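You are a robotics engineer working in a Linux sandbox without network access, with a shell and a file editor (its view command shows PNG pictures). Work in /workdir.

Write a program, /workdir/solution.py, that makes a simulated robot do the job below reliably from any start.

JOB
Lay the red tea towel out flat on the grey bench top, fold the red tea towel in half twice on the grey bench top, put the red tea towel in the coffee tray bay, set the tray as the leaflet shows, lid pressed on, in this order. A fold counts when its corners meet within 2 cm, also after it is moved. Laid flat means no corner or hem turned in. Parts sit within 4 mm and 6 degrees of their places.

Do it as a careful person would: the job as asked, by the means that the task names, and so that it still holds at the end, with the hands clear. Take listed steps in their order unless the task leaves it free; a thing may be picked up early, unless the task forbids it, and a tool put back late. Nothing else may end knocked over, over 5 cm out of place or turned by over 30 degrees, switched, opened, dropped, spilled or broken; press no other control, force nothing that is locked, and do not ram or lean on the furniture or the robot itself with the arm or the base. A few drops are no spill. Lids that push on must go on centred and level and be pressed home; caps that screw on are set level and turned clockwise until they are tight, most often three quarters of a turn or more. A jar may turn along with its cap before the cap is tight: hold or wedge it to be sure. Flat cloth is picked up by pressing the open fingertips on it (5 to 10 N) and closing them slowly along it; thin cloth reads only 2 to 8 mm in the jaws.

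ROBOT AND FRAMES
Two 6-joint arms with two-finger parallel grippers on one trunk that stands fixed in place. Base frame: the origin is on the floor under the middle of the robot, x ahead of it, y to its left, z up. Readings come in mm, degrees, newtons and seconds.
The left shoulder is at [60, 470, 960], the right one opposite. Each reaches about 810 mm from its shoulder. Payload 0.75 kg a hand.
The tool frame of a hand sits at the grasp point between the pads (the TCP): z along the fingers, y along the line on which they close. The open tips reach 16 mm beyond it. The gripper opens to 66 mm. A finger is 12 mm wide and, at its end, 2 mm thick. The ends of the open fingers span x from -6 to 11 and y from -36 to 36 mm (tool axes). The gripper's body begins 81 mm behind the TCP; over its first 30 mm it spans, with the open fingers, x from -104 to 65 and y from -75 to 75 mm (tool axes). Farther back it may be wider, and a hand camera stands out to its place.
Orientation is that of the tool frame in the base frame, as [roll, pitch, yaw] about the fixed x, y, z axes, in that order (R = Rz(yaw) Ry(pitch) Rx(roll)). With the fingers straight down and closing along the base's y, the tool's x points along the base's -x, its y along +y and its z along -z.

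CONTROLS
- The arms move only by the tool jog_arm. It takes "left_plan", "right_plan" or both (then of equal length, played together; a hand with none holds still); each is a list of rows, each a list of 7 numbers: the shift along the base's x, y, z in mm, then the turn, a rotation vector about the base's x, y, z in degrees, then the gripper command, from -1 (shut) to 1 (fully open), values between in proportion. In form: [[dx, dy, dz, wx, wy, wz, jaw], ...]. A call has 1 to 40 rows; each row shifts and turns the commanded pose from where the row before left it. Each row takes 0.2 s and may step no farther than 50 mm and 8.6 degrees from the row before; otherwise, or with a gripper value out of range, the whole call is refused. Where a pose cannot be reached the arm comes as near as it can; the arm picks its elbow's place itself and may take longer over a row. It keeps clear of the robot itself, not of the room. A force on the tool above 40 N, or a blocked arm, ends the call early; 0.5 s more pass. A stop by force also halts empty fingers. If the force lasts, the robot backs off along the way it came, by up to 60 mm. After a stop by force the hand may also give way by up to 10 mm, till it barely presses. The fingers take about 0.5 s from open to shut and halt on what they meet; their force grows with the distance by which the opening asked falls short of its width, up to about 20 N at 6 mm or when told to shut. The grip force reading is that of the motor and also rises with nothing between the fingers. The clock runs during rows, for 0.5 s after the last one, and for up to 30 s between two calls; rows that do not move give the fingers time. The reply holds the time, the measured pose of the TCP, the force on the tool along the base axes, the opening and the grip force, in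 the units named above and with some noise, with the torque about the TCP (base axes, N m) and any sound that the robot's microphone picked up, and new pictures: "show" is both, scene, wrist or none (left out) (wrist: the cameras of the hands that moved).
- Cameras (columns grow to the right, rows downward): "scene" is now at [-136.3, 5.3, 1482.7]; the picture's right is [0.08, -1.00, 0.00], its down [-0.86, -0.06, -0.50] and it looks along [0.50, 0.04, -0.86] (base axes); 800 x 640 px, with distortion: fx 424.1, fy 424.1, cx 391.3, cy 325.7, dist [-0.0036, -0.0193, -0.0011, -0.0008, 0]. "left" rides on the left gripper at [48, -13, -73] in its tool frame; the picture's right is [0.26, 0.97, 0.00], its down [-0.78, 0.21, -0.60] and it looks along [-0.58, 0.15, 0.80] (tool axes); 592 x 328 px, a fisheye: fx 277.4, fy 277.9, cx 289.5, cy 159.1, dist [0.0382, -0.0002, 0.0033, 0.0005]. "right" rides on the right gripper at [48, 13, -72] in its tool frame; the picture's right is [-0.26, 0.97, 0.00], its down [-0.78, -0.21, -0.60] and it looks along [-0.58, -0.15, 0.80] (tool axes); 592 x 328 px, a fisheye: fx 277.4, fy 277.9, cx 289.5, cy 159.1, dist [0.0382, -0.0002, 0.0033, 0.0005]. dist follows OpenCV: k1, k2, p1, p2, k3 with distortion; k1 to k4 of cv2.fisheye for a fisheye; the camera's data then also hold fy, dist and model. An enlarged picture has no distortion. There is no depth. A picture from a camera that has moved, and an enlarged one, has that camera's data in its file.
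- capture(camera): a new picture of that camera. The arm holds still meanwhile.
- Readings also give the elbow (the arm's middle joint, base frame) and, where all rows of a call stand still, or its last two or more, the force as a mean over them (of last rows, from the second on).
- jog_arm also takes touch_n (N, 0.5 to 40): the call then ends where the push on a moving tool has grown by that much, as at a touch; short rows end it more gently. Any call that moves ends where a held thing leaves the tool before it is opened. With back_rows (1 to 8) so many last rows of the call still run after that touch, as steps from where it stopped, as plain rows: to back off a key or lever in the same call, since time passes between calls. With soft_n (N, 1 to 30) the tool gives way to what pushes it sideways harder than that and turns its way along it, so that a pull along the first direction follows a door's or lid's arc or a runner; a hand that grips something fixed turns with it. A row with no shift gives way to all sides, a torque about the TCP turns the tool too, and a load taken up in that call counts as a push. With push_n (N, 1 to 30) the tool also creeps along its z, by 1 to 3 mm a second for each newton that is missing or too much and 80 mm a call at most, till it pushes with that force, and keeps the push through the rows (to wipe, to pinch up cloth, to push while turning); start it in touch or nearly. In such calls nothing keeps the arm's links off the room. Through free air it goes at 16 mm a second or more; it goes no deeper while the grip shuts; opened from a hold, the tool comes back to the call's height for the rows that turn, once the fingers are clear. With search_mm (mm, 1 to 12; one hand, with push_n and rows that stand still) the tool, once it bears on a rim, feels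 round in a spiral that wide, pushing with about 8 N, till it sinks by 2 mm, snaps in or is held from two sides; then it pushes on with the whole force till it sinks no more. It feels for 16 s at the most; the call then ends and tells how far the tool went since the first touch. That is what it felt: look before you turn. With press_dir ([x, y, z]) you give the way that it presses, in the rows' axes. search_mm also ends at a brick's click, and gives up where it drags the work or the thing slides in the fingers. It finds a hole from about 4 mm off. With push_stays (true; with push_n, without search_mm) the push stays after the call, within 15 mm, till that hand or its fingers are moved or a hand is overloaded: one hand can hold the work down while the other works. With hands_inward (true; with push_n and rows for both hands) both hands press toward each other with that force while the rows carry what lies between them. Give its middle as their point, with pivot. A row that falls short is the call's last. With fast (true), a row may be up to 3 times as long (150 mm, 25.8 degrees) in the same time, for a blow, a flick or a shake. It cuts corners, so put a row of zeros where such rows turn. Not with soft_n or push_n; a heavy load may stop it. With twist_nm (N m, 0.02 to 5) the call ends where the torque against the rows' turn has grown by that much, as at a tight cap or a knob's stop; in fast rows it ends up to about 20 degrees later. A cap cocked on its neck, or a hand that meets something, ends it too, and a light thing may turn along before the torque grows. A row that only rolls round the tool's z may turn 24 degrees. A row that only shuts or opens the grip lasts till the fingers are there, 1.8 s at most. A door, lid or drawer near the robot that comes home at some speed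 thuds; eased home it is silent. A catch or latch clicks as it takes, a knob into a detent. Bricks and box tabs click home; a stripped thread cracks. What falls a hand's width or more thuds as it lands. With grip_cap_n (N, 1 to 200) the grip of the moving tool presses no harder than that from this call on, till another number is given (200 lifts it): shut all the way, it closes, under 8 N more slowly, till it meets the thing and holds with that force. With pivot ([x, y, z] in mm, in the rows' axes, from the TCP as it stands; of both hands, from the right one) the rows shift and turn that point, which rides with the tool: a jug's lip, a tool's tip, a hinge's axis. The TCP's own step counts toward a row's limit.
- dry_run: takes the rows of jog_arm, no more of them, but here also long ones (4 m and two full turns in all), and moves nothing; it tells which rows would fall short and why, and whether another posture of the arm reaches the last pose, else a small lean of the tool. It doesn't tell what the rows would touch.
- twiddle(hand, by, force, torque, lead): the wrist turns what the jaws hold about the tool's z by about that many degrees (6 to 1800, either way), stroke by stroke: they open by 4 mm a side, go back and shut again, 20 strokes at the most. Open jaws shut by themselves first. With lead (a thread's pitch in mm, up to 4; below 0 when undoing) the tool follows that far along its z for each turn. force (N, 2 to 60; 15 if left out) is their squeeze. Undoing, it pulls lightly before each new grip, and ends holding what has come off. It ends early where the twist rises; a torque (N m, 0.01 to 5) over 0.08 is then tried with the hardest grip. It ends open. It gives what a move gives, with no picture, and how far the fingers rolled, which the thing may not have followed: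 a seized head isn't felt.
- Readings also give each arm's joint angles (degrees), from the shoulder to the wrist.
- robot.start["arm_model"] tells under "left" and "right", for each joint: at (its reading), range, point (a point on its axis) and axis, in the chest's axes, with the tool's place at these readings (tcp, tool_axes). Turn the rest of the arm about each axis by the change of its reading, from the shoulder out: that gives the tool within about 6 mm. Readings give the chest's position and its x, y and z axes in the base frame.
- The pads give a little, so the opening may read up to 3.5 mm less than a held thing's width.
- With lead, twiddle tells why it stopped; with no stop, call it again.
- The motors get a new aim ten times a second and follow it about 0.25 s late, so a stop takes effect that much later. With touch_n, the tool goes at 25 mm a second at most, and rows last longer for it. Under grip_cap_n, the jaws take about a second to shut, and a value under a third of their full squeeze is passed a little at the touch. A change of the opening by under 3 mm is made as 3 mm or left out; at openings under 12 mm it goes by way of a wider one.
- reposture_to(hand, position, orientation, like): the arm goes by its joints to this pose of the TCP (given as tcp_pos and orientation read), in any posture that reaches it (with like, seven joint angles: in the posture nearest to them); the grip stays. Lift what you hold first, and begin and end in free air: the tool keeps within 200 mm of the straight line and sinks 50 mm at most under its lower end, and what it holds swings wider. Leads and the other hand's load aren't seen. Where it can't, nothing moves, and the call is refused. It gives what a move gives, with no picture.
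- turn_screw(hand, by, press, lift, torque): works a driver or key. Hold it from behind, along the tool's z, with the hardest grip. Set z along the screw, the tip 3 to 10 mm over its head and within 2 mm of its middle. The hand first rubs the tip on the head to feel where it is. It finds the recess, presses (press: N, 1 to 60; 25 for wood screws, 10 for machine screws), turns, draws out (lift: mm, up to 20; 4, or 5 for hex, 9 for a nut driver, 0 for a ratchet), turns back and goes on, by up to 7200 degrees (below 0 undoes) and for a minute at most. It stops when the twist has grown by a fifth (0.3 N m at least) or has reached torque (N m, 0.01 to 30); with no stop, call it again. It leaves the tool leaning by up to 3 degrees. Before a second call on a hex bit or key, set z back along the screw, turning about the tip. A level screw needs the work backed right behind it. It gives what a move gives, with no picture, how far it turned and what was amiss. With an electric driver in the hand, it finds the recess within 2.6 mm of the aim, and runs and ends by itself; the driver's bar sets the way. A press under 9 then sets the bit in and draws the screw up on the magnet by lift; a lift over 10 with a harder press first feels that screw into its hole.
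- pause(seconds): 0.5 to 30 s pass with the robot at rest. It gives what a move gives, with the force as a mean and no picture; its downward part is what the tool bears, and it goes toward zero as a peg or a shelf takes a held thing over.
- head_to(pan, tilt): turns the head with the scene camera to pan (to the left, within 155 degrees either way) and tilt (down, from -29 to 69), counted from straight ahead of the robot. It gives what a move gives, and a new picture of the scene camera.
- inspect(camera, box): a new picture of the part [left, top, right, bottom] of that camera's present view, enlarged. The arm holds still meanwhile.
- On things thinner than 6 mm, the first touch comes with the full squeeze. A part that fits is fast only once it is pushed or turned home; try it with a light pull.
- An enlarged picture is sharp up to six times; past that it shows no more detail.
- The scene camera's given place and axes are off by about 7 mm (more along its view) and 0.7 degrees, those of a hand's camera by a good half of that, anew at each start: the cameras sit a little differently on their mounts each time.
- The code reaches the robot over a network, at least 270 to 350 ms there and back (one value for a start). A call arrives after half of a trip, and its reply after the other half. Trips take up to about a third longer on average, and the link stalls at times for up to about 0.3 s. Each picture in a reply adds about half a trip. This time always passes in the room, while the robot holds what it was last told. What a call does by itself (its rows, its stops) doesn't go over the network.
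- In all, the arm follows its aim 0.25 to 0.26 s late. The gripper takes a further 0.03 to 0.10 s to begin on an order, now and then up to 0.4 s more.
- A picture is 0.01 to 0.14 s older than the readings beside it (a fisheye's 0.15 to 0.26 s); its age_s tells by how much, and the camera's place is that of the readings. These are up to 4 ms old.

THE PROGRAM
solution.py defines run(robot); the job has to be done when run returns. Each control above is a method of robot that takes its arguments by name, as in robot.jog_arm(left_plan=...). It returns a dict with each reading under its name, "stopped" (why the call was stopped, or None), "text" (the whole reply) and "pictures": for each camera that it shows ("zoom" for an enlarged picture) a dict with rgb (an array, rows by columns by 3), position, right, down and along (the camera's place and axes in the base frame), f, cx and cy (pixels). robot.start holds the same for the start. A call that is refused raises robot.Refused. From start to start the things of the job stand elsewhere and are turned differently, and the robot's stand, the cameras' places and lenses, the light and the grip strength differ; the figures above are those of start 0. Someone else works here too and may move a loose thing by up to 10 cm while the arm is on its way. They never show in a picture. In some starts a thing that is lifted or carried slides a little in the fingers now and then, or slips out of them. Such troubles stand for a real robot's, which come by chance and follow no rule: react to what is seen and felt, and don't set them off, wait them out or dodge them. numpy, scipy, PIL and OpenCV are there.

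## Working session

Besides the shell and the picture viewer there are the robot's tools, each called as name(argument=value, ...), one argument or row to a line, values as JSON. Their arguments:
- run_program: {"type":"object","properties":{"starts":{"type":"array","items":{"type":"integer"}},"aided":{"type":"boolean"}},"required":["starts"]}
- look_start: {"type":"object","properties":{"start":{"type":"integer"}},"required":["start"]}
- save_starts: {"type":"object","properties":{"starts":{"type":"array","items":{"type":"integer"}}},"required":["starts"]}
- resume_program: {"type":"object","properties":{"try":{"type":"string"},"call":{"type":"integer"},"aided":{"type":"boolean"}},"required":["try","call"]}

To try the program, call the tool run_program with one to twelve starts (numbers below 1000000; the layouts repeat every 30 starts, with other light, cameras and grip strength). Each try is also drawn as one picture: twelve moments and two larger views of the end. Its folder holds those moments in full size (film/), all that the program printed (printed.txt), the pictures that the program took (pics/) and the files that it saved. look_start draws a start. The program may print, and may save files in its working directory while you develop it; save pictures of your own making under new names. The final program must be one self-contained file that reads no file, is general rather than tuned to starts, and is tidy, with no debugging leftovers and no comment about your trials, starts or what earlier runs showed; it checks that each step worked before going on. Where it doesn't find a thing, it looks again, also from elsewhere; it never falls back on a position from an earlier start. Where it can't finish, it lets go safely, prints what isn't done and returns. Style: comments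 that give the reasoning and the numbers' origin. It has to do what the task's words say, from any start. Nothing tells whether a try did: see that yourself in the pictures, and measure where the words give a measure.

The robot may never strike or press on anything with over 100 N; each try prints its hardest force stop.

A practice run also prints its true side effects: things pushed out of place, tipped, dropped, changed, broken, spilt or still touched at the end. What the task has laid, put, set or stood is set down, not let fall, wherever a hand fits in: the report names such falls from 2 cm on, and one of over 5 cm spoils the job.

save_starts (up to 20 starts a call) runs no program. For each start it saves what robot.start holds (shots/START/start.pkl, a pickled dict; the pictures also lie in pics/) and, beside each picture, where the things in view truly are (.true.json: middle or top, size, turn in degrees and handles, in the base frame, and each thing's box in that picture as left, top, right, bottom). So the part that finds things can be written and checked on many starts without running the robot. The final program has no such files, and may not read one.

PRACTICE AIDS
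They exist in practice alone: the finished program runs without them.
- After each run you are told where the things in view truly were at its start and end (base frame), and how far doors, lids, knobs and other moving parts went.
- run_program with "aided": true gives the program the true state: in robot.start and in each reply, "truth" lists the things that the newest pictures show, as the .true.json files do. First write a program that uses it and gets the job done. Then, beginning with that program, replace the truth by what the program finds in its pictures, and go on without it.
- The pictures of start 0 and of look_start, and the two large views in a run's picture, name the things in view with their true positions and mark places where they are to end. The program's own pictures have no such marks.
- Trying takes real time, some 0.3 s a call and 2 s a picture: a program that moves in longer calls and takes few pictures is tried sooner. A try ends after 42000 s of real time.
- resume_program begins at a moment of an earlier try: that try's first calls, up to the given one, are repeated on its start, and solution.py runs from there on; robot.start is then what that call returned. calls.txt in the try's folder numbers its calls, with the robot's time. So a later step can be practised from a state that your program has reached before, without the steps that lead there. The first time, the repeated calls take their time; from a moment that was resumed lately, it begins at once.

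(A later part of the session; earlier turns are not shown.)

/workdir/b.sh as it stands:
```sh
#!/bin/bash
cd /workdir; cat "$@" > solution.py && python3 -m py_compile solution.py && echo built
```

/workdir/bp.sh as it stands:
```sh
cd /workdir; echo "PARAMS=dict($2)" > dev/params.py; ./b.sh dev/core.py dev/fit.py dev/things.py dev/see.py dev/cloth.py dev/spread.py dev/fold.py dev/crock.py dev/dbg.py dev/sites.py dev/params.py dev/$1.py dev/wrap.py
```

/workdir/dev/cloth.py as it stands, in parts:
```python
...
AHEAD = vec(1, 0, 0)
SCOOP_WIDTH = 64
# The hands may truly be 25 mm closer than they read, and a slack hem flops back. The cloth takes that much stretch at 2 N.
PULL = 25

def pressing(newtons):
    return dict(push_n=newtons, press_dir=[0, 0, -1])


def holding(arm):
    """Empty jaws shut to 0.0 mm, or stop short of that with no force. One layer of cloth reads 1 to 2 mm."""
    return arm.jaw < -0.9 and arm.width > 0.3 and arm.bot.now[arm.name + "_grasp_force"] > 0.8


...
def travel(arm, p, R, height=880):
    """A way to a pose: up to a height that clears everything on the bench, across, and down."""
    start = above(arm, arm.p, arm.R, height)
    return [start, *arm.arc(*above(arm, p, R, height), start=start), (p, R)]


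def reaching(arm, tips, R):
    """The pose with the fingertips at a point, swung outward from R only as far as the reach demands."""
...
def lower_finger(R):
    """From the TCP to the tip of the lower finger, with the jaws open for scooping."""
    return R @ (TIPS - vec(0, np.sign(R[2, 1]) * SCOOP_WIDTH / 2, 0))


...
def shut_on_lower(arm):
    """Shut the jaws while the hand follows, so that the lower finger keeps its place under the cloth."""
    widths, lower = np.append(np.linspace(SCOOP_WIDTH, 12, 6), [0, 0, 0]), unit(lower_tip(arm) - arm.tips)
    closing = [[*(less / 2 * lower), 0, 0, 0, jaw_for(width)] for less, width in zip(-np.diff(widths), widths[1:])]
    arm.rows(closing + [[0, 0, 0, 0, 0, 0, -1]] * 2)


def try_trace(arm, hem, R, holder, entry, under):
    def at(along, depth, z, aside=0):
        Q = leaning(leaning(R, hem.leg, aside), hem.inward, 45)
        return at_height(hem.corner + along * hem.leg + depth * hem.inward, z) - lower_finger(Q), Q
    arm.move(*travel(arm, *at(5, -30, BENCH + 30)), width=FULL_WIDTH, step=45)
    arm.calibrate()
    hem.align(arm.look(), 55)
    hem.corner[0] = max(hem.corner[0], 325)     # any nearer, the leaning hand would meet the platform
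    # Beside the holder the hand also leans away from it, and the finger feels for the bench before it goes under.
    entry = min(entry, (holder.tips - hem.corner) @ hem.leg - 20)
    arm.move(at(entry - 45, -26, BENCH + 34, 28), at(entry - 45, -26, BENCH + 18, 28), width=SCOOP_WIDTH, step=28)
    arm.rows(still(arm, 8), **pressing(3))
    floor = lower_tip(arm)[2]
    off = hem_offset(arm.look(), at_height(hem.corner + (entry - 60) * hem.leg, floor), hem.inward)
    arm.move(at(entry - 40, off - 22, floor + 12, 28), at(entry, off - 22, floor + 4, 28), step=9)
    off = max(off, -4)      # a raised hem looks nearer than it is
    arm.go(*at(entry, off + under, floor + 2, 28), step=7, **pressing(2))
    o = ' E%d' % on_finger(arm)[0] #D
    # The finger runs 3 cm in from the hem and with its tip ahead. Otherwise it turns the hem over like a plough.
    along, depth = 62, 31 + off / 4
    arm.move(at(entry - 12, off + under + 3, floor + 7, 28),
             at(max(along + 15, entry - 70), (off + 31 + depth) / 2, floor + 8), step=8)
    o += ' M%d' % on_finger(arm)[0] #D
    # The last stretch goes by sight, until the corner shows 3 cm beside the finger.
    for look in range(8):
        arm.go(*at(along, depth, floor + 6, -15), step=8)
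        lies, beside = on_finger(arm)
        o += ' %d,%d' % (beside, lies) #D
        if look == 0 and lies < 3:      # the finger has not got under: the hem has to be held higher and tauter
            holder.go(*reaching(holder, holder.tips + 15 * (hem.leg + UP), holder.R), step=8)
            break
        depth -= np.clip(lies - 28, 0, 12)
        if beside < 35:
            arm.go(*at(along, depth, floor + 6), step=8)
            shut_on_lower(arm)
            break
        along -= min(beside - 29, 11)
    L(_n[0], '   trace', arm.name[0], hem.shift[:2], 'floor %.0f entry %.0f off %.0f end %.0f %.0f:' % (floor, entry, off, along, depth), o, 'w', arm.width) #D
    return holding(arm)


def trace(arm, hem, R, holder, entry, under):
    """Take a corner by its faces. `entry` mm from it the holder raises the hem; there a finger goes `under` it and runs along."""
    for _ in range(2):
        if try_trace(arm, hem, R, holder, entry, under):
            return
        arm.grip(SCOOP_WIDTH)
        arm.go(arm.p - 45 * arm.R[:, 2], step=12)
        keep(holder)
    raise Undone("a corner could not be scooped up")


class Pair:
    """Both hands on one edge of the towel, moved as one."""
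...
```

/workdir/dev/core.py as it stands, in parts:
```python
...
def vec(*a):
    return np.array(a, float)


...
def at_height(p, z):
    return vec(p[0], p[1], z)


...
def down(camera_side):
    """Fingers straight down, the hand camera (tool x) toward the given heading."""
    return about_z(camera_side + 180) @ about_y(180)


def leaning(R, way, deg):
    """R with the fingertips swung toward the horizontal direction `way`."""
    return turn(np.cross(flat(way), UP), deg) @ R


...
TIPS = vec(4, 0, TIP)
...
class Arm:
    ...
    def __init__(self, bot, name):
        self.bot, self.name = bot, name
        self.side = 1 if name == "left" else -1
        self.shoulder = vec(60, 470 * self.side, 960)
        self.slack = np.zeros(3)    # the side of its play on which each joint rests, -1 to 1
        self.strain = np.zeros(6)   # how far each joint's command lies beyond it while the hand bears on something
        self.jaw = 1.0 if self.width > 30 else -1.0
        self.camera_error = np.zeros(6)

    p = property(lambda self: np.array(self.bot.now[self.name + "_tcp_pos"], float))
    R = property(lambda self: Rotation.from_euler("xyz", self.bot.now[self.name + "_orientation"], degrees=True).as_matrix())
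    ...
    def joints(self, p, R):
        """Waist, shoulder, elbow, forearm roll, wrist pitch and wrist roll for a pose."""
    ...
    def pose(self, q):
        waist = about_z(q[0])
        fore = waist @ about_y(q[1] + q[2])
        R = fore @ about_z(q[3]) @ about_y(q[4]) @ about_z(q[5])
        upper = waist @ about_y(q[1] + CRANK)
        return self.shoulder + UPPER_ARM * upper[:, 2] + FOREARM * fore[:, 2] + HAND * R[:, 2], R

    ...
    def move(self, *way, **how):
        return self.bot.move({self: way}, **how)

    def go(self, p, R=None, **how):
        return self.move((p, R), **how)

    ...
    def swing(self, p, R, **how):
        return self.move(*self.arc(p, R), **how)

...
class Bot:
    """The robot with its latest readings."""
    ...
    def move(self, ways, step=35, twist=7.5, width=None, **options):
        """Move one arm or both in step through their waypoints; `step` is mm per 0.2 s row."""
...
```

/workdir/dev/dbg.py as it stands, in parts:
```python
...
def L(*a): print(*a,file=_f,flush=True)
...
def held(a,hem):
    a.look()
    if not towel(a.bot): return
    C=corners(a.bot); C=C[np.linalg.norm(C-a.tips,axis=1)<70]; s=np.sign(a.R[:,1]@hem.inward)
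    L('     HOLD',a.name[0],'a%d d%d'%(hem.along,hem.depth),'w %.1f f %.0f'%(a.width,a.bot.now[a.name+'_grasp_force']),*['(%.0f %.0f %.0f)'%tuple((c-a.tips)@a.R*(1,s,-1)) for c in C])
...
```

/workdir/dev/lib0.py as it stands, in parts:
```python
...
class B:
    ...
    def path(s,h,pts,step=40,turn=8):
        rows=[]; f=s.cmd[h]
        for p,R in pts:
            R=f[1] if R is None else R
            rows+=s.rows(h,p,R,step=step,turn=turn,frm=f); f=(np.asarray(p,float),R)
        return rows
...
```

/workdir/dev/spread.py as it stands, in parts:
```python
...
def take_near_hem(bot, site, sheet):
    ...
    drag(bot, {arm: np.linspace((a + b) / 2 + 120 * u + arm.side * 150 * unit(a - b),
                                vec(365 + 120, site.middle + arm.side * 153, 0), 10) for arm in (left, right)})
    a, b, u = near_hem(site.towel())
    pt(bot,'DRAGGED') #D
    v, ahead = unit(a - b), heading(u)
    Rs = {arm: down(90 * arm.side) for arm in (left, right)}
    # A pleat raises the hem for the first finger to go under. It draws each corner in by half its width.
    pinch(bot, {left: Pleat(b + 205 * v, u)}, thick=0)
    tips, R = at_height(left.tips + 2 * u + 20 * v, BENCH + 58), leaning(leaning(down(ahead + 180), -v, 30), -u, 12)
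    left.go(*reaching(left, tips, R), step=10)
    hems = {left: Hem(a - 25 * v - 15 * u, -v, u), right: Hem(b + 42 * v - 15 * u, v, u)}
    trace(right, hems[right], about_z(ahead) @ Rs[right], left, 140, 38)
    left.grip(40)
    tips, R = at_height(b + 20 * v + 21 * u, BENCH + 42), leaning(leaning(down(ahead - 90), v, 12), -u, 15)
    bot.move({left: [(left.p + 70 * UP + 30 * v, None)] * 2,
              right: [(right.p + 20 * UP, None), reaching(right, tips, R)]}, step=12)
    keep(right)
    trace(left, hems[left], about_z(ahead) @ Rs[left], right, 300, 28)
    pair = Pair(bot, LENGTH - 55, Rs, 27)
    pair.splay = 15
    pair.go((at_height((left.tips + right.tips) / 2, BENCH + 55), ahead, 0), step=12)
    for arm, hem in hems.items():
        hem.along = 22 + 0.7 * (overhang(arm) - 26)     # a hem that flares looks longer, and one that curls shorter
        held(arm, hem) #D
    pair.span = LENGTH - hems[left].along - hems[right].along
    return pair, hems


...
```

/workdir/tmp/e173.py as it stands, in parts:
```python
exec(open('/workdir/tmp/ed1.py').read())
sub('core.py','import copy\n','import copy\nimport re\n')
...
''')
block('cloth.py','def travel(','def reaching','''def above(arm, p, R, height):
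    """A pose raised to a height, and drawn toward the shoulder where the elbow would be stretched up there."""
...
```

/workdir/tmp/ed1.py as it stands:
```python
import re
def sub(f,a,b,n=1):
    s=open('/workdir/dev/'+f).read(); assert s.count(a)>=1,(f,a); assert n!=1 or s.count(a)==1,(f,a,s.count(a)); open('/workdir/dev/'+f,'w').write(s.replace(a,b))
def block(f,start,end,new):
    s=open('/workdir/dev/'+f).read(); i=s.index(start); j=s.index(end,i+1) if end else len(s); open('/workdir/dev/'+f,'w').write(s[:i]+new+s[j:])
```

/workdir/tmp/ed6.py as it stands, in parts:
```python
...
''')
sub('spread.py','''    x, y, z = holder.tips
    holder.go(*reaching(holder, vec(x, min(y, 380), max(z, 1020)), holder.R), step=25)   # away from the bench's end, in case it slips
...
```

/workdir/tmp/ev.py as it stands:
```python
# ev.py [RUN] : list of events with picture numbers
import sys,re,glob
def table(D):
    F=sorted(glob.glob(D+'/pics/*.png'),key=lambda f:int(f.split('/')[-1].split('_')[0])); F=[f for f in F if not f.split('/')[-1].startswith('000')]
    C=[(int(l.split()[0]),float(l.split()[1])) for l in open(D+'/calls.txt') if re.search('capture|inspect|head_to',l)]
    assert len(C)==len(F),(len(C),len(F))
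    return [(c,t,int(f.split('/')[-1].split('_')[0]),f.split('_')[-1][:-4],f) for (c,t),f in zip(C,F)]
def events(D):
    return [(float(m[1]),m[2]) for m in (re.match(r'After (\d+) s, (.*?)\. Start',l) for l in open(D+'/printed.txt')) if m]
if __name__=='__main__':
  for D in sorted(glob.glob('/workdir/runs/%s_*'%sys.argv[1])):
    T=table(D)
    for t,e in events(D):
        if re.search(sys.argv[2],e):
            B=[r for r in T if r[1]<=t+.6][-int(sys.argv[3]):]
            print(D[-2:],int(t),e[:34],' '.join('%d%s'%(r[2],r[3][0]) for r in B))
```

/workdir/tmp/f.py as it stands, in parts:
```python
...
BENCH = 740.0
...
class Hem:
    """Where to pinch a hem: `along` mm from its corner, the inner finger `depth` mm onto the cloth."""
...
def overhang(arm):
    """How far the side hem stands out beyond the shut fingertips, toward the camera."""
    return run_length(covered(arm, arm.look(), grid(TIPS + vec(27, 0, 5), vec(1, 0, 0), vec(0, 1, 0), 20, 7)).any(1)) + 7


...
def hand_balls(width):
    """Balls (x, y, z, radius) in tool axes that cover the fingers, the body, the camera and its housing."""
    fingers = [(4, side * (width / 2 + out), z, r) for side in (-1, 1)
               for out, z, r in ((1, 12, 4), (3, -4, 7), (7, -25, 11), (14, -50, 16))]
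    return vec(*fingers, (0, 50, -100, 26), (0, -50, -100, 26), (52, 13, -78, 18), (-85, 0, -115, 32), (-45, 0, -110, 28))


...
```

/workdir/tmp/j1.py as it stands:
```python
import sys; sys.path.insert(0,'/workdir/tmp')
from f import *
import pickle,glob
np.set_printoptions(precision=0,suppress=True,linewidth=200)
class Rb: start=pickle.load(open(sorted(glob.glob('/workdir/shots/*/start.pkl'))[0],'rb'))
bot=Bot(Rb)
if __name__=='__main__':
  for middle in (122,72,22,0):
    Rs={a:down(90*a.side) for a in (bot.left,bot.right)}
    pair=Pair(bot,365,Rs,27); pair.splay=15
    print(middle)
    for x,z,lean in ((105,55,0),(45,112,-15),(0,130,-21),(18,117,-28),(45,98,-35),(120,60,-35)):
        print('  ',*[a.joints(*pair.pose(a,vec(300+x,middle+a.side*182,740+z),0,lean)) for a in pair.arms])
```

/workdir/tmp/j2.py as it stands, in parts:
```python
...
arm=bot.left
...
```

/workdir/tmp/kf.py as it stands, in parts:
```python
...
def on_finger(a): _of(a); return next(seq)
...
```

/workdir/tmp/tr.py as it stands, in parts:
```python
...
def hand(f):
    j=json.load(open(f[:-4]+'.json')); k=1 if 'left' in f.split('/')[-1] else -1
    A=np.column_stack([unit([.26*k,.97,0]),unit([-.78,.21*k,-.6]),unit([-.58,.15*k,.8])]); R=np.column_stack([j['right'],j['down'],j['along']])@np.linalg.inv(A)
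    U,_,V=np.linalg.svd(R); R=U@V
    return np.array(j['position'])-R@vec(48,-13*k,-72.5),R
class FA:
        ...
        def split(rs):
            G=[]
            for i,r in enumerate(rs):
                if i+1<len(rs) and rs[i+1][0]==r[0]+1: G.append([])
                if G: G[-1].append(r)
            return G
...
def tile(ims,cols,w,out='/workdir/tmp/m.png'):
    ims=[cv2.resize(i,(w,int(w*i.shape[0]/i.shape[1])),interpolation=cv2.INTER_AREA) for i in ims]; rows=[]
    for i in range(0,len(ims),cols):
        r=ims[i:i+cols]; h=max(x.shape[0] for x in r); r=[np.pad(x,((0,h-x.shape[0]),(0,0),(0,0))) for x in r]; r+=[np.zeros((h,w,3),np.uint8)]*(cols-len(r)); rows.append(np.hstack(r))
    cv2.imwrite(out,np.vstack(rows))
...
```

```bash
cd /workdir; python3 - <<'E'
import sys; sys.path.insert(0,'/workdir/tmp')
from tr import *
from j1 import bot
T=table('/workdir/runs/172_start60')
for r in T:
    if r[2] in (223,450,1243,227,228,230):
        if r[3]=='left':
            p,R=hand(r[4]); print(r[:3],p+lower_finger(R),bot.left.joints(p,R))
        else: print(r[:3])
E
awk '$2>405 && $2<421' runs/172_start60/calls.txt | tr '\n' ';'; cat > dev/e19.py <<'E'
def run(robot):
    bot=Bot(robot); left,right=bot.left,bot.right; u,v=vec(1,0,0),vec(0,1,0)
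    _r=Bot.rows
    def rows(s,p,**k):
        r=_r(s,p,**k); L('  ',len(next(iter(p.values()))),r['stopped'],[l[:200] for l in r['text'].split('\n') if 'reach' in l],r['left_joint angles'],r['left_ft_force']); return r
    Q=leaning(down(90),u,45)
    left.move(*travel(left,vec(350,305,790)-Q@TIPS,Q),width=0,step=45)
    Bot.rows=rows
    for x,y,mid in ((352,308,0),(345,322,0),(352,308,1),(345,322,1)):
        L(x,y,mid); left.swing(vec(x,y,790)-Q@TIPS,Q); left.go(vec(x,y,752)-Q@TIPS,Q)
        pair=Pair(bot,337,{left:down(90)},27); pair.splay=-10; a=pair.pose(left,vec(365,y-8,780),0,14); pair.splay=15
        left.move(*[a]*mid,pair.pose(left,vec(365,y-12,795),0,0),step=12)
        left.go(*pair.pose(left,vec(345,300,852),0,-15),step=12)
E
./bp.sh e19 "T=200"
```

```text
(189, 411.2, 223) [357. 303. 749.] [-53.  26. 135.  89.  44. -50.]
(193, 418.3, 227) [329. 303. 750.] [-35.  15. 141.  84.   8. -26.]
(194, 418.9, 228)
(196, 420.5, 230)
(406, 834.0, 450) [365. 301. 748.] [-52.  27. 133.  88.  44. -48.]
(1185, 2466.9, 1243) [361. 300. 748.] [-52.  27. 134.  89.  44. -48.]
183 405.3 s capture;184 407.1 s jog_arm;185 407.5 s capture;186 408.9 s jog_arm;187 409.3 s capture;188 410.8 s jog_arm;189 411.2 s capture;190 412.9 s jog_arm;191 415.9 s jog_arm;192 417.8 s jog_arm;193 418.3 s capture;194 418.9 s capture;195 420.2 s jog_arm;196 420.5 s inspect;built
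```

run_program(
  starts=[60],
)

```text
start 60: the program ran to its end; ended at 50 s after 19 calls; force stops 0; side effects: none; picture: runs/174_start60/film.png
truly, at the start (base frame, mm): red tea towel middle [454.0, 464.0, 760.0], its own corners [[468.0, 531.0, 741.0], [540.0, 422.0, 748.0], [477.0, 410.0, 784.0], [369.0, 550.0, 741.0]], 27% lying open; grey bench top top [625.0, 160.0, 740.0], turned -90.0 degrees; coffee tray bay top [445.0, 133.0, 745.0], turned -90.0 degrees; espresso cup middle [314.0, -205.0, 777.0], turned -88.0 degrees; espresso cup middle [398.0, -202.0, 777.0], turned -88.0 degrees; espresso cup middle [584.0, -310.0, 777.0], turned 0.0 degrees; espresso cup middle [396.0, -332.0, 775.0], turned -52.0 degrees; sugar pot middle [482.0, -199.0, 779.0], turned -88.0 degrees; milk flask middle [617.0, -209.0, 782.0], turned -23.0 degrees; sugar pot lid middle [485.0, -283.0, 762.0], turned -88.0 degrees; coffee tray middle [445.0, 50.0, 755.0], turned -90.0 degrees; crockery board middle [436.0, -243.0, 744.0], turned -88.0 degrees; leaflet middle [755.0, -30.0, 873.0], turned -90.0 degrees
truly, at the end (base frame, mm): red tea towel middle [454.0, 464.0, 760.0], its own corners [[468.0, 531.0, 741.0], [540.0, 422.0, 748.0], [477.0, 410.0, 784.0], [369.0, 550.0, 741.0]], 27% lying open; grey bench top top [625.0, 160.0, 740.0], turned -90.0 degrees; coffee tray bay top [445.0, 133.0, 745.0], turned -90.0 degrees; espresso cup middle [314.0, -205.0, 777.0], turned -88.0 degrees; espresso cup middle [398.0, -202.0, 777.0], turned -88.0 degrees; espresso cup middle [584.0, -310.0, 777.0], turned 0.0 degrees; espresso cup middle [396.0, -332.0, 775.0], turned -52.0 degrees; sugar pot middle [482.0, -199.0, 779.0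], turned -88.0 degrees; milk flask middle [617.0, -209.0, 782.0], turned -23.0 degrees; sugar pot lid middle [485.0, -283.0, 762.0], turned -88.0 degrees; coffee tray middle [445.0, 50.0, 755.0], turned -90.0 degrees; crockery board middle [436.0, -243.0, 744.0], turned -88.0 degrees; leaflet middle [755.0, -30.0, 873.0], turned -90.0 degrees
```

```bash
cd /workdir; cp tmp/final_172.py solution.py; cut -c1-330 runs/174_start60/log.txt
```

```text
352 308 0
   8 None [] [50.2, 16.7, 0.0, 149.6, -116.4, 37.3, 71.8] [0.4, -1.1, 3.4]
   1 None [] [50.0, 25.6, 0.0, 147.6, -123.7, 40.9, 81.6] [-2.2, 0.7, 2.7]
    4 left hand out of reach, approached as far as the arm can: row 4 (row 4: the arm can't take that pose from this posture; short by 6.0 mm and 
   7 None ["left hand out of reach, approached as far as the arm can: row 4 (row 4: the arm can't take that pose from this posture; short by 6.0 mm and 5.0 degrees)"] [34.7, 14.7, 0.0, 141.6, -88.1, 7.9, 30.7] [-0.8, -0.8, -1.6]
   10 None [] [21.7, 14.1, 0.0, 125.0, 23.6, 36.6, -86.3] [-4.5, 1.2, 1.1]
   5 None [] [19.4, 13.9, 0.0, 115.8, 21.8, 62.1, -81.1] [-1.3, -0.3, -3.4]
345 322 0
   18 None [] [48.9, 13.1, 0.0, 152.0, -116.5, 36.7, 70.4] [1.9, -2.7, -1.2]
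   2 None [] [49.1, 25.5, 0.0, 151.1, -129.2, 43.2, 87.1] [-2.5, 2.1, 3.3]
    9 left hand out of reach, approached as far as the arm can: row 4 (row 4: the arm can't take that pose from this posture; short by 6.0 mm and 
   7 None ["left hand out of reach, approached as far as the arm can: row 4 (row 4: the arm can't take that pose from this posture; short by 6.0 mm and 5.0 degrees)"] [32.7, 13.2, 0.0, 143.9, -100.1, 6.9, 41.6] [-0.8, -0.1, -1.8]
   10 None [] [24.1, 11.9, 0.0, 134.7, 20.1, 20.0, -83.9] [-1.5, 0.6, -2.9]
   6 None [] [19.3, 12.1, 0.0, 115.7, 21.6, 62.1, -81.1] [-4.4, 1.6, 0.1]
352 308 1
   18 None [] [49.7, 14.8, 0.0, 149.1, -113.8, 36.1, 69.1] [1.2, -0.4, 1.7]
   2 None [] [50.1, 26.4, 0.0, 147.7, -125.3, 40.9, 83.2] [-1.2, 1.9, 3.9]
   9 None [] [21.8, 14.7, 0.0, 125.3, 22.8, 35.9, -86.2] [-1.6, 0.3, -2.8]
   5 None [] [19.3, 12.6, 0.0, 115.6, 21.8, 62.6, -80.9] [-0.4, -0.1, -2.8]
345 322 1
   18 None [] [48.7, 14.6, 0.0, 151.8, -117.6, 36.7, 72.9] [1.6, -0.9, 2.3]
   2 None [] [49.2, 25.8, 0.0, 150.9, -128.3, 42.7, 86.2] [-0.7, 1.7, 2.2]
   9 None [] [19.3, 13.9, 0.0, 126.4, 23.1, 36.4, -88.9] [-1.5, -0.9, -2.8]
   5 None [] [19.1, 12.5, 0.0, 115.8, 21.9, 62.5, -81.4] [-1.4, 0.6, -2.8]
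```

```bash
cd /workdir/tmp; cat > j3.py <<'E'
from j1 import *
left,right=bot.left,bot.right; u,v=vec(1,0,0),vec(0,1,0)
def B(p,R,w,k):
    b=np.vstack([hand_balls(w),[(0,0,-140,35),(0,0,-180,35),(0,0,-100,30)]]); b[10,1]*=k; return p+b[:,:3]@R.T,b[:,3]
def gap(a,b):
    d=np.linalg.norm(a[0][:,None]-b[0],axis=2)-a[1][:,None]-b[1]; i=np.unravel_index(d.argmin(),d.shape); return '%3d(%2d,%2d)'%(d.min(),*i)
def mk(hem,R):
    def at(along, depth, z, aside=0):
        Q = leaning(leaning(R, hem.leg, aside), hem.inward, 45)
        return at_height(hem.corner + along * hem.leg + depth * hem.inward, z) - lower_finger(Q), Q
    return at
b=vec(362,-196,0); apex=at_height(b+225*v+16*u,798); at=mk(Hem(b+225*v,v,u),down(-90))
W=[(-20,10,742,28),(-20,40,742,28),(10,10,742,28),(10,40,742,28),(30,25,742,28),(-25,25,747,16),(-60,25,748,0)]
print(W)
for a,c in ((30,12),(30,25),(30,35),(40,12),(40,25),(40,35),(48,12),(48,25)):
    P=reaching(left,apex,leaning(leaning(down(180),-v,a),-u,c)); H=B(*P,2,-1)
    print(a,c,*[gap(B(*at(*w),64,1),H) for w in W],'low',(H[0][:,2]-H[1])[8:].min().round(),left.joints(*P), left.joints(*reaching(left,apex+122*v,leaning(leaning(down(180),-v,a),-u,c))))
for m in (0,72,122): print([right.joints(*mk(Hem(b+(225+m)*v,v,u),down(-90))(*w))[1:5] for w in W[1:4]])
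tips=at_height(b+20*v+21*u,782); at=mk(Hem(b+20*v,-v,u),down(90))
H=B(*reaching(right,tips,leaning(leaning(down(-90),v,12),-u,15)),2,1)
print([gap(B(*at(e,d,742,28),64,-1),H) for e in (-47,-35,-20) for d in (15,40)])
E
python3 j3.py
```

```text
[(-20, 10, 742, 28), (-20, 40, 742, 28), (10, 10, 742, 28), (10, 40, 742, 28), (30, 25, 742, 28), (-25, 25, 747, 16), (-60, 25, 748, 0)]
30 12  28(11,10)   5(11,10)   3( 2, 1)  -8(11,10)  -6( 3, 2)   0(11,10)  -4(11,10) low 845.0 [-43.  41.  83. -40.  50. -21.] [-30.  30. 104. -44.  49.  -3.]
30 25  29( 2, 1)  23(11,10)   1( 2, 1)  12(11,10) -10( 3, 2)  22(11,10)  15(11,10) low 831.0 [-40.  48.  73. -43.  65. -25.] [-28.  37.  95. -43.  63.  -9.]
30 35  27( 1, 1)  37(11,10)   0( 2, 1)  10( 3, 3) -10( 3, 2)  28( 2, 2)  30(11,10) low 808.0 [-38.  54.  64. -46.  75. -30.] [-26.  43.  87. -44.  74. -14.]
40 12  30( 1, 0)  14(11,10)   6( 2, 1)  -7(11,10)   0( 3, 2)   2(11,10)  -5(11,10) low 827.0 [-40.  40.  90. -57.  45.  -4.] [-27.  31. 109. -60.  48.  14.]
40 25  29( 1, 0)  28(11,10)   4( 2, 1)  11(11,10)  -3( 3, 2)  21(11,10)  12(11,10) low 819.0 [-38.  45.  82. -56.  58. -13.] [-25.  36. 101. -56.  61.   3.]
40 35  29( 1, 0)  40(11,10)   3( 2, 1)  18( 3, 2)  -3( 3, 2)  34( 2, 1)  26(11,10) low 797.0 [-36.  50.  75. -57.  68. -19.] [-23.  41.  94. -55.  70.  -5.]
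48 12  30( 1, 0)  22(11,10)   8( 2, 1)  -2(11,10)   0(11,10)   6(11,10)  -3(11,10) low 811.0 [-39.  40.  95. -73.  44.  11.] [-24.  32. 112. -72.  51.  27.]
48 25  30( 1, 0)  32(11,10)   6( 2, 1)  12(11,10)   2( 3, 2)  22(11,10)  11(11,10) low 807.0 [-36.  45.  88. -68.  56.  -1.] [-22.  37. 105. -66.  61.  13.]
[array([  45.,   96., -118.,   20.]), array([  46.,   92., -106.,   22.]), array([  48.,   88., -104.,   19.])]
[array([ 53.,  76., -84.,  20.]), array([ 56.,  71., -76.,  24.]), array([ 58.,  66., -70.,  23.])]
[array([ 62.,  58., -62.,  25.]), array([ 66.,  50., -56.,  30.]), array([ 69.,  43., -50.,  31.])]
[' 28( 8,11)', ' 13( 8,11)', ' 24( 8,11)', '  8( 8,11)', ' 20( 8,11)', '  3( 8,11)']
```

```bash
cd /workdir; cat > tmp/e174.py <<'E'
exec(open('/workdir/tmp/ed1.py').read())
sub('core.py','''        self.camera_error = np.zeros(6)
''','''        self.camera_error = np.zeros(6)
        self.creep = 0.0            # how far a scooped corner has been seen to slip along this hand's finger as it shuts
''')
sub('cloth.py','def try_trace(arm, hem, R, holder, entry, under):','def try_trace(arm, hem, R, holder, entry, under, spare):')
sub('cloth.py','@ hem.leg - 20)','@ hem.leg - spare)')
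block('cloth.py','    arm.move(at(entry - 40, off - 22','    # The finger runs 3 cm','''    outside, off = off - 22, max(off, -4)      # a raised hem looks nearer than it is
    before = at(entry - 40, outside, floor + 12, 28)
    o = '' #D
    for entry in (entry, entry + 17):   # a slack hem lies on the bench until close by the holder
        arm.move(before, at(entry, outside, floor + 4, 28), step=9)
        arm.go(*at(entry, off + under, floor + 2, 28), step=7, **pressing(2))
        o += ' E%d' % on_finger(arm)[0] #D
        if on_finger(arm)[0] > 10:
            break
        before = at(entry, outside, floor + 4, 28)
''')
sub('cloth.py','''            arm.go(*at(along, depth, floor + 6), step=8)
            shut_on_lower(arm)
''','''            arm.go(*at(along + arm.creep, depth, floor + 6), step=8)
            shut_on_lower(arm)
            arm.creep = min(arm.creep + 7 * (lies > 15 and not holding(arm)), MOST_CREEP)
''')
sub('cloth.py',"'w', arm.width) #D","'creep %.0f w'%arm.creep, arm.width) #D")
sub('cloth.py','SCOOP_WIDTH = 64\n','SCOOP_WIDTH = 64\nMOST_CREEP = 14     # half of what a scooped corner stands out beside the finger\n')
block('cloth.py','def trace(','            return\n','''def trace(arm, hem, R, holder, entries, under, spare):
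    """Take a corner by its faces: a finger goes `under` the hem where the holder raises it, and runs along.

    `entries` are the distances from the corner at which it tries, though no nearer to the holder than `spare`."""
    for entry in entries:
        if try_trace(arm, hem, R, holder, entry, under, spare):
''')
sub('spread.py','''    tips, R = at_height(left.tips + 2 * u + 20 * v, BENCH + 58), leaning(leaning(down(ahead + 180), -v, 30), -u, 12)
''','''    tips, R = at_height(left.tips + 2 * u + 20 * v, BENCH + 58), leaning(leaning(down(ahead + 180), -v, 36), -u, 27)
''')
sub('spread.py','left, 140, 38)','left, (148, 130, 100), 38, 4)')
sub('spread.py','right, 300, 28)','right, (300, 300, 300), 28, 30)')
block('spread.py','        hem.along = 22 + 0.7','        held(arm','''        more = overhang(arm) - 26
        hem.along = 22 + 0.7 * more     # a hem that flares looks longer, and one that curls shorter
        arm.creep = np.clip(arm.creep - 0.3 * more, 0, MOST_CREEP)
''')
sub('spread.py','BENCH + 55), ahead, 0), step=12)','BENCH + 55), ahead, 0), step=12, twist=4)')
E
python3 tmp/e174.py; grep -A8 "^def uv" dev/dbg.py | cut -c1-260; W=125 ./tl.sh 171 "FOLD2|BAY |SHOVED|BAY$" | grep -v "^####" ; W=125 ./tl.sh 170 "FOLD2|BAY |SHOVED" | grep -v "^####"; time python3 tmp/fs.py 172 | cut -c1-150
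```

```text
def uv(b,h,tag=''):
    if not towel(b): return
    C=corners(b); z=C[:,2]-740; C=(C-C[np.argmin(z+1e-3*np.arange(4))])@about_z(h); D=np.linalg.norm(C[:,None]-C,axis=2)
    L(_n[0],tag,'UV',*['(%.0f %.0f %.0f)'%(c[0],c[1],k) for c,k in zip(C,z)],'top %d MAX %.0f'%(towel(b)['top_z']-740,D.max()))
def snap(b,tag,p,size=133):
    v=b.zoom(at_height(p,742),size); _k[0]+=1
    pickle.dump((v.__dict__,corners(b),p),open('snap%03d_%s.pkl'%(_k[0],tag),'wb')); return v
_rng=np.random.default_rng()
def draw(hems):
289 FOLD2 t=565 UV (0 0 1) (-11 2 6) (0 1 3) (2 6 2) top 26 MAX 14
303 SHOVED UV (0 0 1) (-13 1 6) (-0 1 3) (1 6 2) top 25 MAX 15
330 BAY UV (0 0 7) (-7 -1 12) (2 1 9) (3 6 8) top 25 MAX 12
345 FOLD2 t=699 UV (-10 -9 3) (0 0 1) (-14 -6 8) (-11 -14 1) top 31 MAX 17
359 SHOVED UV (-10 -9 3) (0 0 1) (-16 -7 8) (-10 -14 1) top 29 MAX 18
387 BAY UV (-1 3 9) (8 12 9) (-6 8 12) (0 0 7) top 31 MAX 16
288 FOLD2 t=548 UV (4 5 3) (-0 2 3) (0 0 1) (-5 11 6) top 31 MAX 13
302 SHOVED UV (3 5 3) (-1 3 3) (0 0 1) (-6 12 6) top 31 MAX 14
329 BAY UV (4 5 9) (-0 3 9) (0 0 7) (-2 3 11) top 25 MAX 7
380 FOLD2 t=741 UV (-5 0 4) (2 1 3) (0 0 1) (-6 4 6) top 16 MAX 9
394 SHOVED UV (-6 -0 4) (1 0 3) (0 0 1) (-7 2 6) top 16 MAX 9
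422 BAY UV (-10 4 10) (1 2 8) (0 0 7) (-10 6 12) top 24 MAX 13
334 FOLD2 t=618 UV (1 2 7) (8 9 6) (-4 3 8) (0 0 1) top 30 MAX 13
348 SHOVED UV (0 1 7) (7 9 6) (-5 2 9) (0 0 2) top 28 MAX 14
370 FOLD2 t=753 UV (0 0 1) (-21 -11 5) (-18 -14 3) (1 2 3) top 19 MAX 26
644 FOLD2 t=1302 UV (0 0 1) (-13 -3 6) (-1 -0 3) (-13 -0 3) top 32 MAX 14
658 SHOVED UV (0 0 1) (-12 -3 6) (-1 -0 3) (-14 -1 3) top 27 MAX 14
408 FOLD2 t=822 UV (0 0 1) (-8 -9 4) (5 -3 4) (-2 -1 2) top 35 MAX 15
422 SHOVED UV (0 0 1) (-7 -9 4) (6 -2 4) (-1 -1 2) top 35 MAX 14
450 BAY UV (0 0 7) (-7 -8 12) (5 -4 12) (-2 1 9) top 32 MAX 12
428 FOLD2 t=843 UV (0 0 1) (-8 5 6) (-8 2 4) (2 4 2) top 19 MAX 11
442 SHOVED UV (0 0 1) (-8 6 6) (-9 3 4) (3 4 2) top 18 MAX 12
470 BAY UV (0 0 7) (-14 9 11) (-15 7 10) (1 6 9) top 34 MAX 18
60 F1 1507 len 398 x 152 L   10( 1.0  3.0 ) R    5( 5.5  3.0 ) over [24, 35] rolls 6
60      F2 1566 len 200 x 159   26( 2.0  4.0 )
60 F1 2312 len 403 x 154 L   23( 4.0  1.5 ) R    8( 8.0  0.0 ) over [22, 33] rolls 4
61 F1  701 len 394 x 148 L    5( 1.5  1.5 ) R    6( 4.0  0.5 ) over [35, 19] rolls 5
61      F2  760 len 199 x 159    8( 4.0  1.5 )
61           B  801 len 194 x 149    5( 0.0  0.0 )   11( 9.5  1.0 ) 807
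62 F1  402 len 395 x 150 L    4( 1.0  0.0 ) R    2( 0.0  2.5 ) over [19, 18] rolls 7
62      F2  462 len 197 x 169   33(19.0  0.0 )
62 F1  936 len 394 x 147 L   72( 0.0 74.5 ) R   59( 0.0 58.0 ) over [32, 30] rolls 5
62 F1 1570 len 396 x 154 L   19( 0.0 10.0 ) R   23(21.0  6.5 ) over [43, 26] rolls 5
62 F1 1848 len 395 x 151 L   12( 0.0  0.0 ) R    3( 0.0  1.5 ) over [31, 27] rolls 5
62      F2 1920 len 195 x 168   10(10.0  0.0 )
62           B 1959 len 188 x 158   17( 0.0  2.5 )   14(13.0  0.5 ) 1965
63 F1  335 len 393 x 149 L    6( 0.0  0.0 ) R   10( 3.0  5.0 ) over [41, 30] rolls 2
63      F2  438 len 199 x 162    8( 1.5  0.0 )
63           B  479 len 194 x 159    6( 0.5  4.5 )   28(18.0  5.5 ) 485
63 F1 1324 len 394 x 151 L    6( 1.0  5.5 ) R    4( 2.0  3.0 ) over [34, 33] rolls 8
63      F2 1384 len 194 x 156   58(58.0  1.0 )
63 F1 2280 len 396 x 148 L    9( 0.0  0.0 ) R   12( 9.0  7.0 ) over [43, 24] rolls 7
63      F2 2340 len 197 x 157    7(11.5  1.0 )
63           B 2379 len 197 x 154   23(15.0 21.0 ) False 2380
63 F1 2591 len 394 x 151 L   18( 1.0 14.0 ) R    6( 8.0  0.0 ) over [27, 27] rolls 7
63      F2 2648 len 185 x 164    7( 7.5  1.0 )
63           B 2687 len 184 x 155   19( 8.5 13.5 )   18(11.0 12.5 ) 2693
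64 F1  839 len 396 x 152 L    9( 2.5  5.5 ) R    4( 0.5  0.0 ) over [26, 31] rolls 4
64      F2  900 len 199 x 165   19( 0.0  0.0 )
64           B  939 len 197 x 152   18( 0.5  1.5 )   12( 9.0  0.5 ) 945
65 F1  434 len 400 x 153 L    3( 4.0  2.0 ) R    8( 3.5  0.0 ) over [32, 33] rolls 8
65      F2  494 len 202 x 163   19(15.0  1.0 )
65           B  536 len 200 x 157   20(18.0 13.0 )   25(23.0  4.0 ) 542
65 F1  954 len 400 x 153 L    3( 0.0  1.0 ) R    7( 5.0  3.5 ) over [33, 31] rolls 6
65      F2 1013 len 201 x 161   17( 4.5  0.0 )
65           B 1052 len 202 x 155   12( 9.5  1.0 )   15(12.0  2.0 ) 1058
66 F1 1157 len 398 x 154 L    1( 2.0  0.0 ) R   17( 7.0  4.5 ) over [21, 36] rolls 11
66      F2 1214 len 197 x 161   17( 0.0  0.0 )
66           B 1255 len 199 x 155   12(11.0 10.0 )   13(12.5  1.0 ) 1261
67 F1 1931 len 388 x 146 L   12( 1.0 13.5 ) R   11(13.0  0.5 ) over [27, 31] rolls 10
67      F2 1989 len 198 x 158   16( 9.5  2.5 )
67           B 2028 len 196 x 157   13(14.5  5.5 )   18(20.5  0.0 ) 2034
67 F1 2461 len 392 x 149 L   38( 1.0 36.5 ) R   14(12.0  3.5 ) over [7, 35] rolls 7
67 F1 2880 len 396 x 152 L    9( 0.0  6.5 ) R   11( 3.5  6.0 ) over [24, 34] rolls 7
67      F2 2940 len 201 x 158   21(11.5  1.0 )
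67           B 2981 len 202 x 157   10( 0.0 13.5 )   27(29.0  9.0 ) 2987
68 F1  327 len 398 x 152 L   12( 1.5  7.5 ) R    8( 4.0  2.0 ) over [39, 28] rolls 6
68      F2  387 len 197 x 160   70(69.5  7.0 )
68 F1  911 len 401 x 144 L   58(11.0 56.0 ) R   51( 0.0 48.0 ) over [35, 35] rolls 2
68 F1 1191 len 395 x 156 L    8( 2.0  8.5 ) R    4( 0.5  4.0 ) over [18, 31] rolls 8
68      F2 1250 len 188 x 159   57(56.5  5.0 )
68 F1 1635 len 395 x 153 L    3( 2.0  3.0 ) R    2( 2.0  1.5 ) over [17, 30] rolls 8
68      F2 1692 len 197 x 167   11(10.5  4.5 )
68           B 1731 len 197 x 158    5( 8.0  2.0 )   17(12.0  1.0 ) 1737
69 F1  355 len 399 x 149 L   21( 1.0 14.0 ) R   22( 8.0  0.0 ) over [23, 34] rolls 11
69 F1  838 len 392 x 150 L   11( 2.5  0.0 ) R    7( 3.0  2.0 ) over [28, 30] rolls 7
69      F2  899 len 200 x 151   65(64.5  3.0 )
69 F1 2703 len 393 x 148 L   11( 0.0  1.5 ) R   11( 5.5  0.0 ) over [31, 28] rolls 8
69      F2 2760 len 197 x 162   31(16.5  1.5 )
70 F1  244 len 392 x 154 L   18( 0.0  9.0 ) R    6( 2.5  2.0 ) over [30, 28] rolls 7
70 F1  860 len 396 x 152 L   11( 3.5  4.5 ) R   23( 7.5 10.0 ) over [27, 34] rolls 10
70 F1 1235 len 399 x 152 L   15( 0.5  0.0 ) R   31( 6.0  0.0 ) over [26, 22] rolls 9
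70 F1 3150 len 393 x 150 L   40( 9.5 39.5 ) R   33( 5.5 33.0 ) over [13, 21] rolls 5
71 F1  247 len 404 x 154 L    3( 3.0  1.5 ) R    3( 1.5  0.0 ) over [23, 29] rolls 6
71      F2  308 len 199 x 167   11(11.5  1.0 )
71           B  349 len 197 x 151   12(12.0  0.0 )   17(16.5  2.0 ) 355
real	0m14.899s
user	0m14.608s
sys	0m0.575s
```

```bash
cd /workdir/tmp; cat > tr8.py <<'E'
from tr import *
ims=[]
for a in sys.argv[2:]:
    s,c=a.split(':'); T=table('/workdir/runs/172_start%s'%s); B=[r for r in T if r[2]<=int(c)]
    Z=[r for r in B[:-2] if r[3]=='zoom'][-1]; Ls=[r for r in B if r[3]=='left']; Rs=[r for r in B if r[3]=='right']
    for r in (Z,Ls[-1],Rs[-1],B[-1]):
        im=(255*(cv2.imread(r[4])/255.)**.8).astype(np.uint8); h,w=im.shape[:2]
        im=cv2.resize(im[:,int(w/2-h*.625):int(w/2+h*.625)] if w>1.3*h else im,(375,300),interpolation=cv2.INTER_AREA)[:260].copy()
        cv2.putText(im,'%s:%d'%(s,r[2]),(3,20),0,.6,(0,255,255),2); ims.append(im)
tile(ims,4,375)
E
python3 tr8.py 0 63:1384 68:387 68:1250 69:899 68:1692
```

```text
(no output)
```

View /workdir/tmp/m.png

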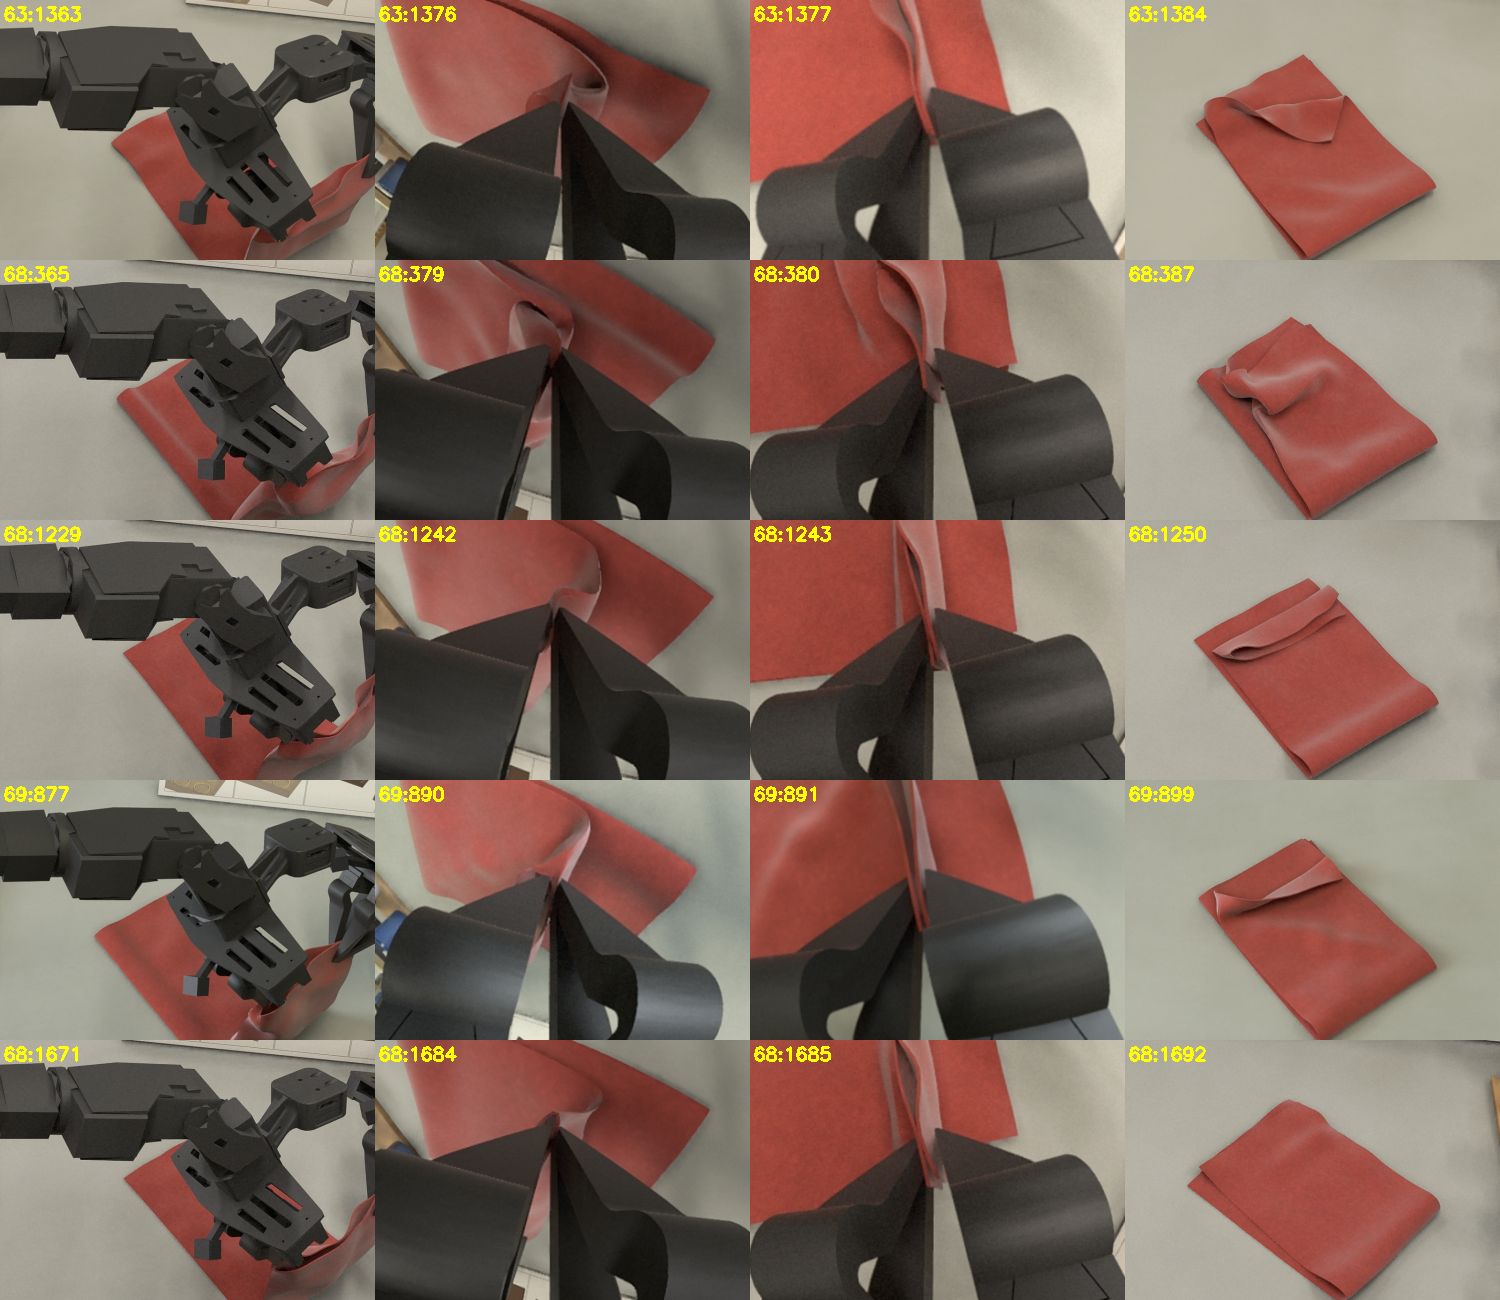

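```bash
cd /workdir; for r in 167 168 169 170 171; do for d in runs/${r}_*; do grep -A7 -E " BAY UV" $d/log.txt 2>/dev/null | grep -E "BAY UV|CHECK" | sed -E 's/ +/ /g' | cut -c1-130 | sed "s/^/${d##*_start} /"; done; done
```

```text
14 340 BAY UV (-15 14 12) (0 0 7) (-5 3 9) (-5 18 12) top 32 MAX 21
14 341 CHECK 19 true 21 (15 18 z5) 1,19 1,2
20 462 BAY UV (0 0 7) (-23 30 14) (-18 22 14) (-2 -0 9) top 32 MAX 39
20 463 CHECK 36 true 39 (23 31 z7) 2,36 4,3
22 317 BAY UV (0 0 7) (-7 -6 13) (10 3 9) (-1 4 9) top 31 MAX 19
22 318 CHECK 8 true 19 (17 10 z6) 0,2 1,8
23 476 BAY UV (0 0 7) (-0 9 12) (5 8 9) (-2 3 9) top 30 MAX 10
23 477 CHECK 15 true 10 (7 9 z5) 8,12 8,2 1,11
25 325 BAY UV (0 0 7) (-10 -2 12) (2 -5 10) (1 0 9) top 29 MAX 12
25 326 CHECK 6 true 12 (11 5 z5) 0,6 1,1
31 358 BAY UV (0 0 7) (-15 8 13) (-12 6 10) (3 8 11) top 26 MAX 18
31 359 CHECK 23 true 18 (18 8 z6) 18,13 10,0 2,11
31 364 CHECK 35 true 18 (18 8 z6) -35,0
31 369 CHECK 59 true 18 (18 8 z6) -59,0
31 374 CHECK 49 true 18 (18 8 z6) -45,20
31 379 CHECK 47 true 18 (18 8 z6) -45,15
36 424 BAY UV (0 -3 9) (-47 44 8) (0 0 7) (-12 -9 9) top 22 MAX 66
36 425 CHECK 15 true 66 (47 53 z2) 9,8 12,1 0,7
36 430 CHECK 35 true 66 (47 53 z2) -35,0
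36 435 CHECK 59 true 66 (47 53 z2) -59,0
36 440 CHECK 49 true 66 (47 53 z2) -45,20
36 445 CHECK 47 true 66 (47 53 z2) -45,15
37 315 BAY UV (0 26 12) (-8 1 9) (0 0 7) (-17 20 12) top 54 MAX 27
37 316 CHECK 35 true 27 (18 26 z5) 19,22 6,0 0,29
37 321 CHECK 35 true 27 (18 26 z5) -35,0
37 326 CHECK 59 true 27 (18 26 z5) -59,0
37 331 CHECK 49 true 27 (18 26 z5) -45,20
37 336 CHECK 47 true 27 (18 26 z5) -45,15
38 323 BAY UV (0 0 9) (-8 -4 13) (-15 -7 13) (-3 -8 10) top 30 MAX 17
38 332 BAY UV (18 21 10) (0 0 9) (-9 -2 9) (16 14 10) top 29 MAX 36
38 333 CHECK 32 true 36 (28 23 z1) 17,0 19,3 3,18 0,25
38 338 CHECK 35 true 36 (28 23 z1) -35,0
38 343 CHECK 59 true 36 (28 23 z1) -59,0
38 348 CHECK 49 true 36 (28 23 z1) -45,20
38 353 CHECK 47 true 36 (28 23 z1) -45,15
39 355 BAY UV (0 4 9) (5 13 11) (-10 7 12) (0 0 7) top 27 MAX 16
39 364 BAY UV (-0 4 9) (5 13 11) (-13 -0 11) (0 0 7) top 32 MAX 22
39 373 BAY UV (15 12 9) (17 15 10) (0 0 7) (16 11 7) top 28 MAX 23
39 374 CHECK 28 true 23 (17 15 z3) 15,0 20,0 5,11 1,18
39 379 CHECK 35 true 23 (17 15 z3) -35,0
39 384 CHECK 59 true 23 (17 15 z3) -59,0
39 389 CHECK 49 true 23 (17 15 z3) -45,20
39 394 CHECK 47 true 23 (17 15 z3) -45,15
41 330 BAY UV (0 0 7) (-7 -1 12) (2 1 9) (3 6 8) top 25 MAX 12
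41 331 CHECK 8 true 12 (10 7 z5) 1,1 6,2 1,6
41 337 CHECK 8 true 12 (10 7 z5) 7,1 1,5
42 387 BAY UV (-1 3 9) (8 12 9) (-6 8 12) (0 0 7) top 31 MAX 16
42 388 CHECK 18 true 16 (14 12 z5) 0,13 11,0 1,14
42 394 CHECK 18 true 16 (14 12 z5) 16,8 0,12 9,0
44 329 BAY UV (4 5 9) (-0 3 9) (0 0 7) (-2 3 11) top 25 MAX 7
44 330 CHECK 10 true 7 (6 5 z4) 0,7 5,2 0,9
44 336 CHECK 8 true 7 (6 5 z4) 7,4 0,6 3,0
45 422 BAY UV (-10 4 10) (1 2 8) (0 0 7) (-10 6 12) top 24 MAX 13
45 423 CHECK 15 true 13 (11 6 z5) 9,14 4,1
45 429 CHECK 16 true 13 (11 6 z5) 13,11 1,3
51 450 BAY UV (0 0 7) (-7 -8 12) (5 -4 12) (-2 1 9) top 32 MAX 12
51 451 CHECK 13 true 12 (12 9 z5) 11,2 0,8
51 457 CHECK 14 true 12 (12 9 z5) 11,3 0,9
52 470 BAY UV (0 0 7) (-14 9 11) (-15 7 10) (1 6 9) top 34 MAX 18
52 471 CHECK 15 true 18 (16 9 z4) 12,12 5,3
52 477 CHECK 20 true 18 (16 9 z4) 19,9 3,0
```

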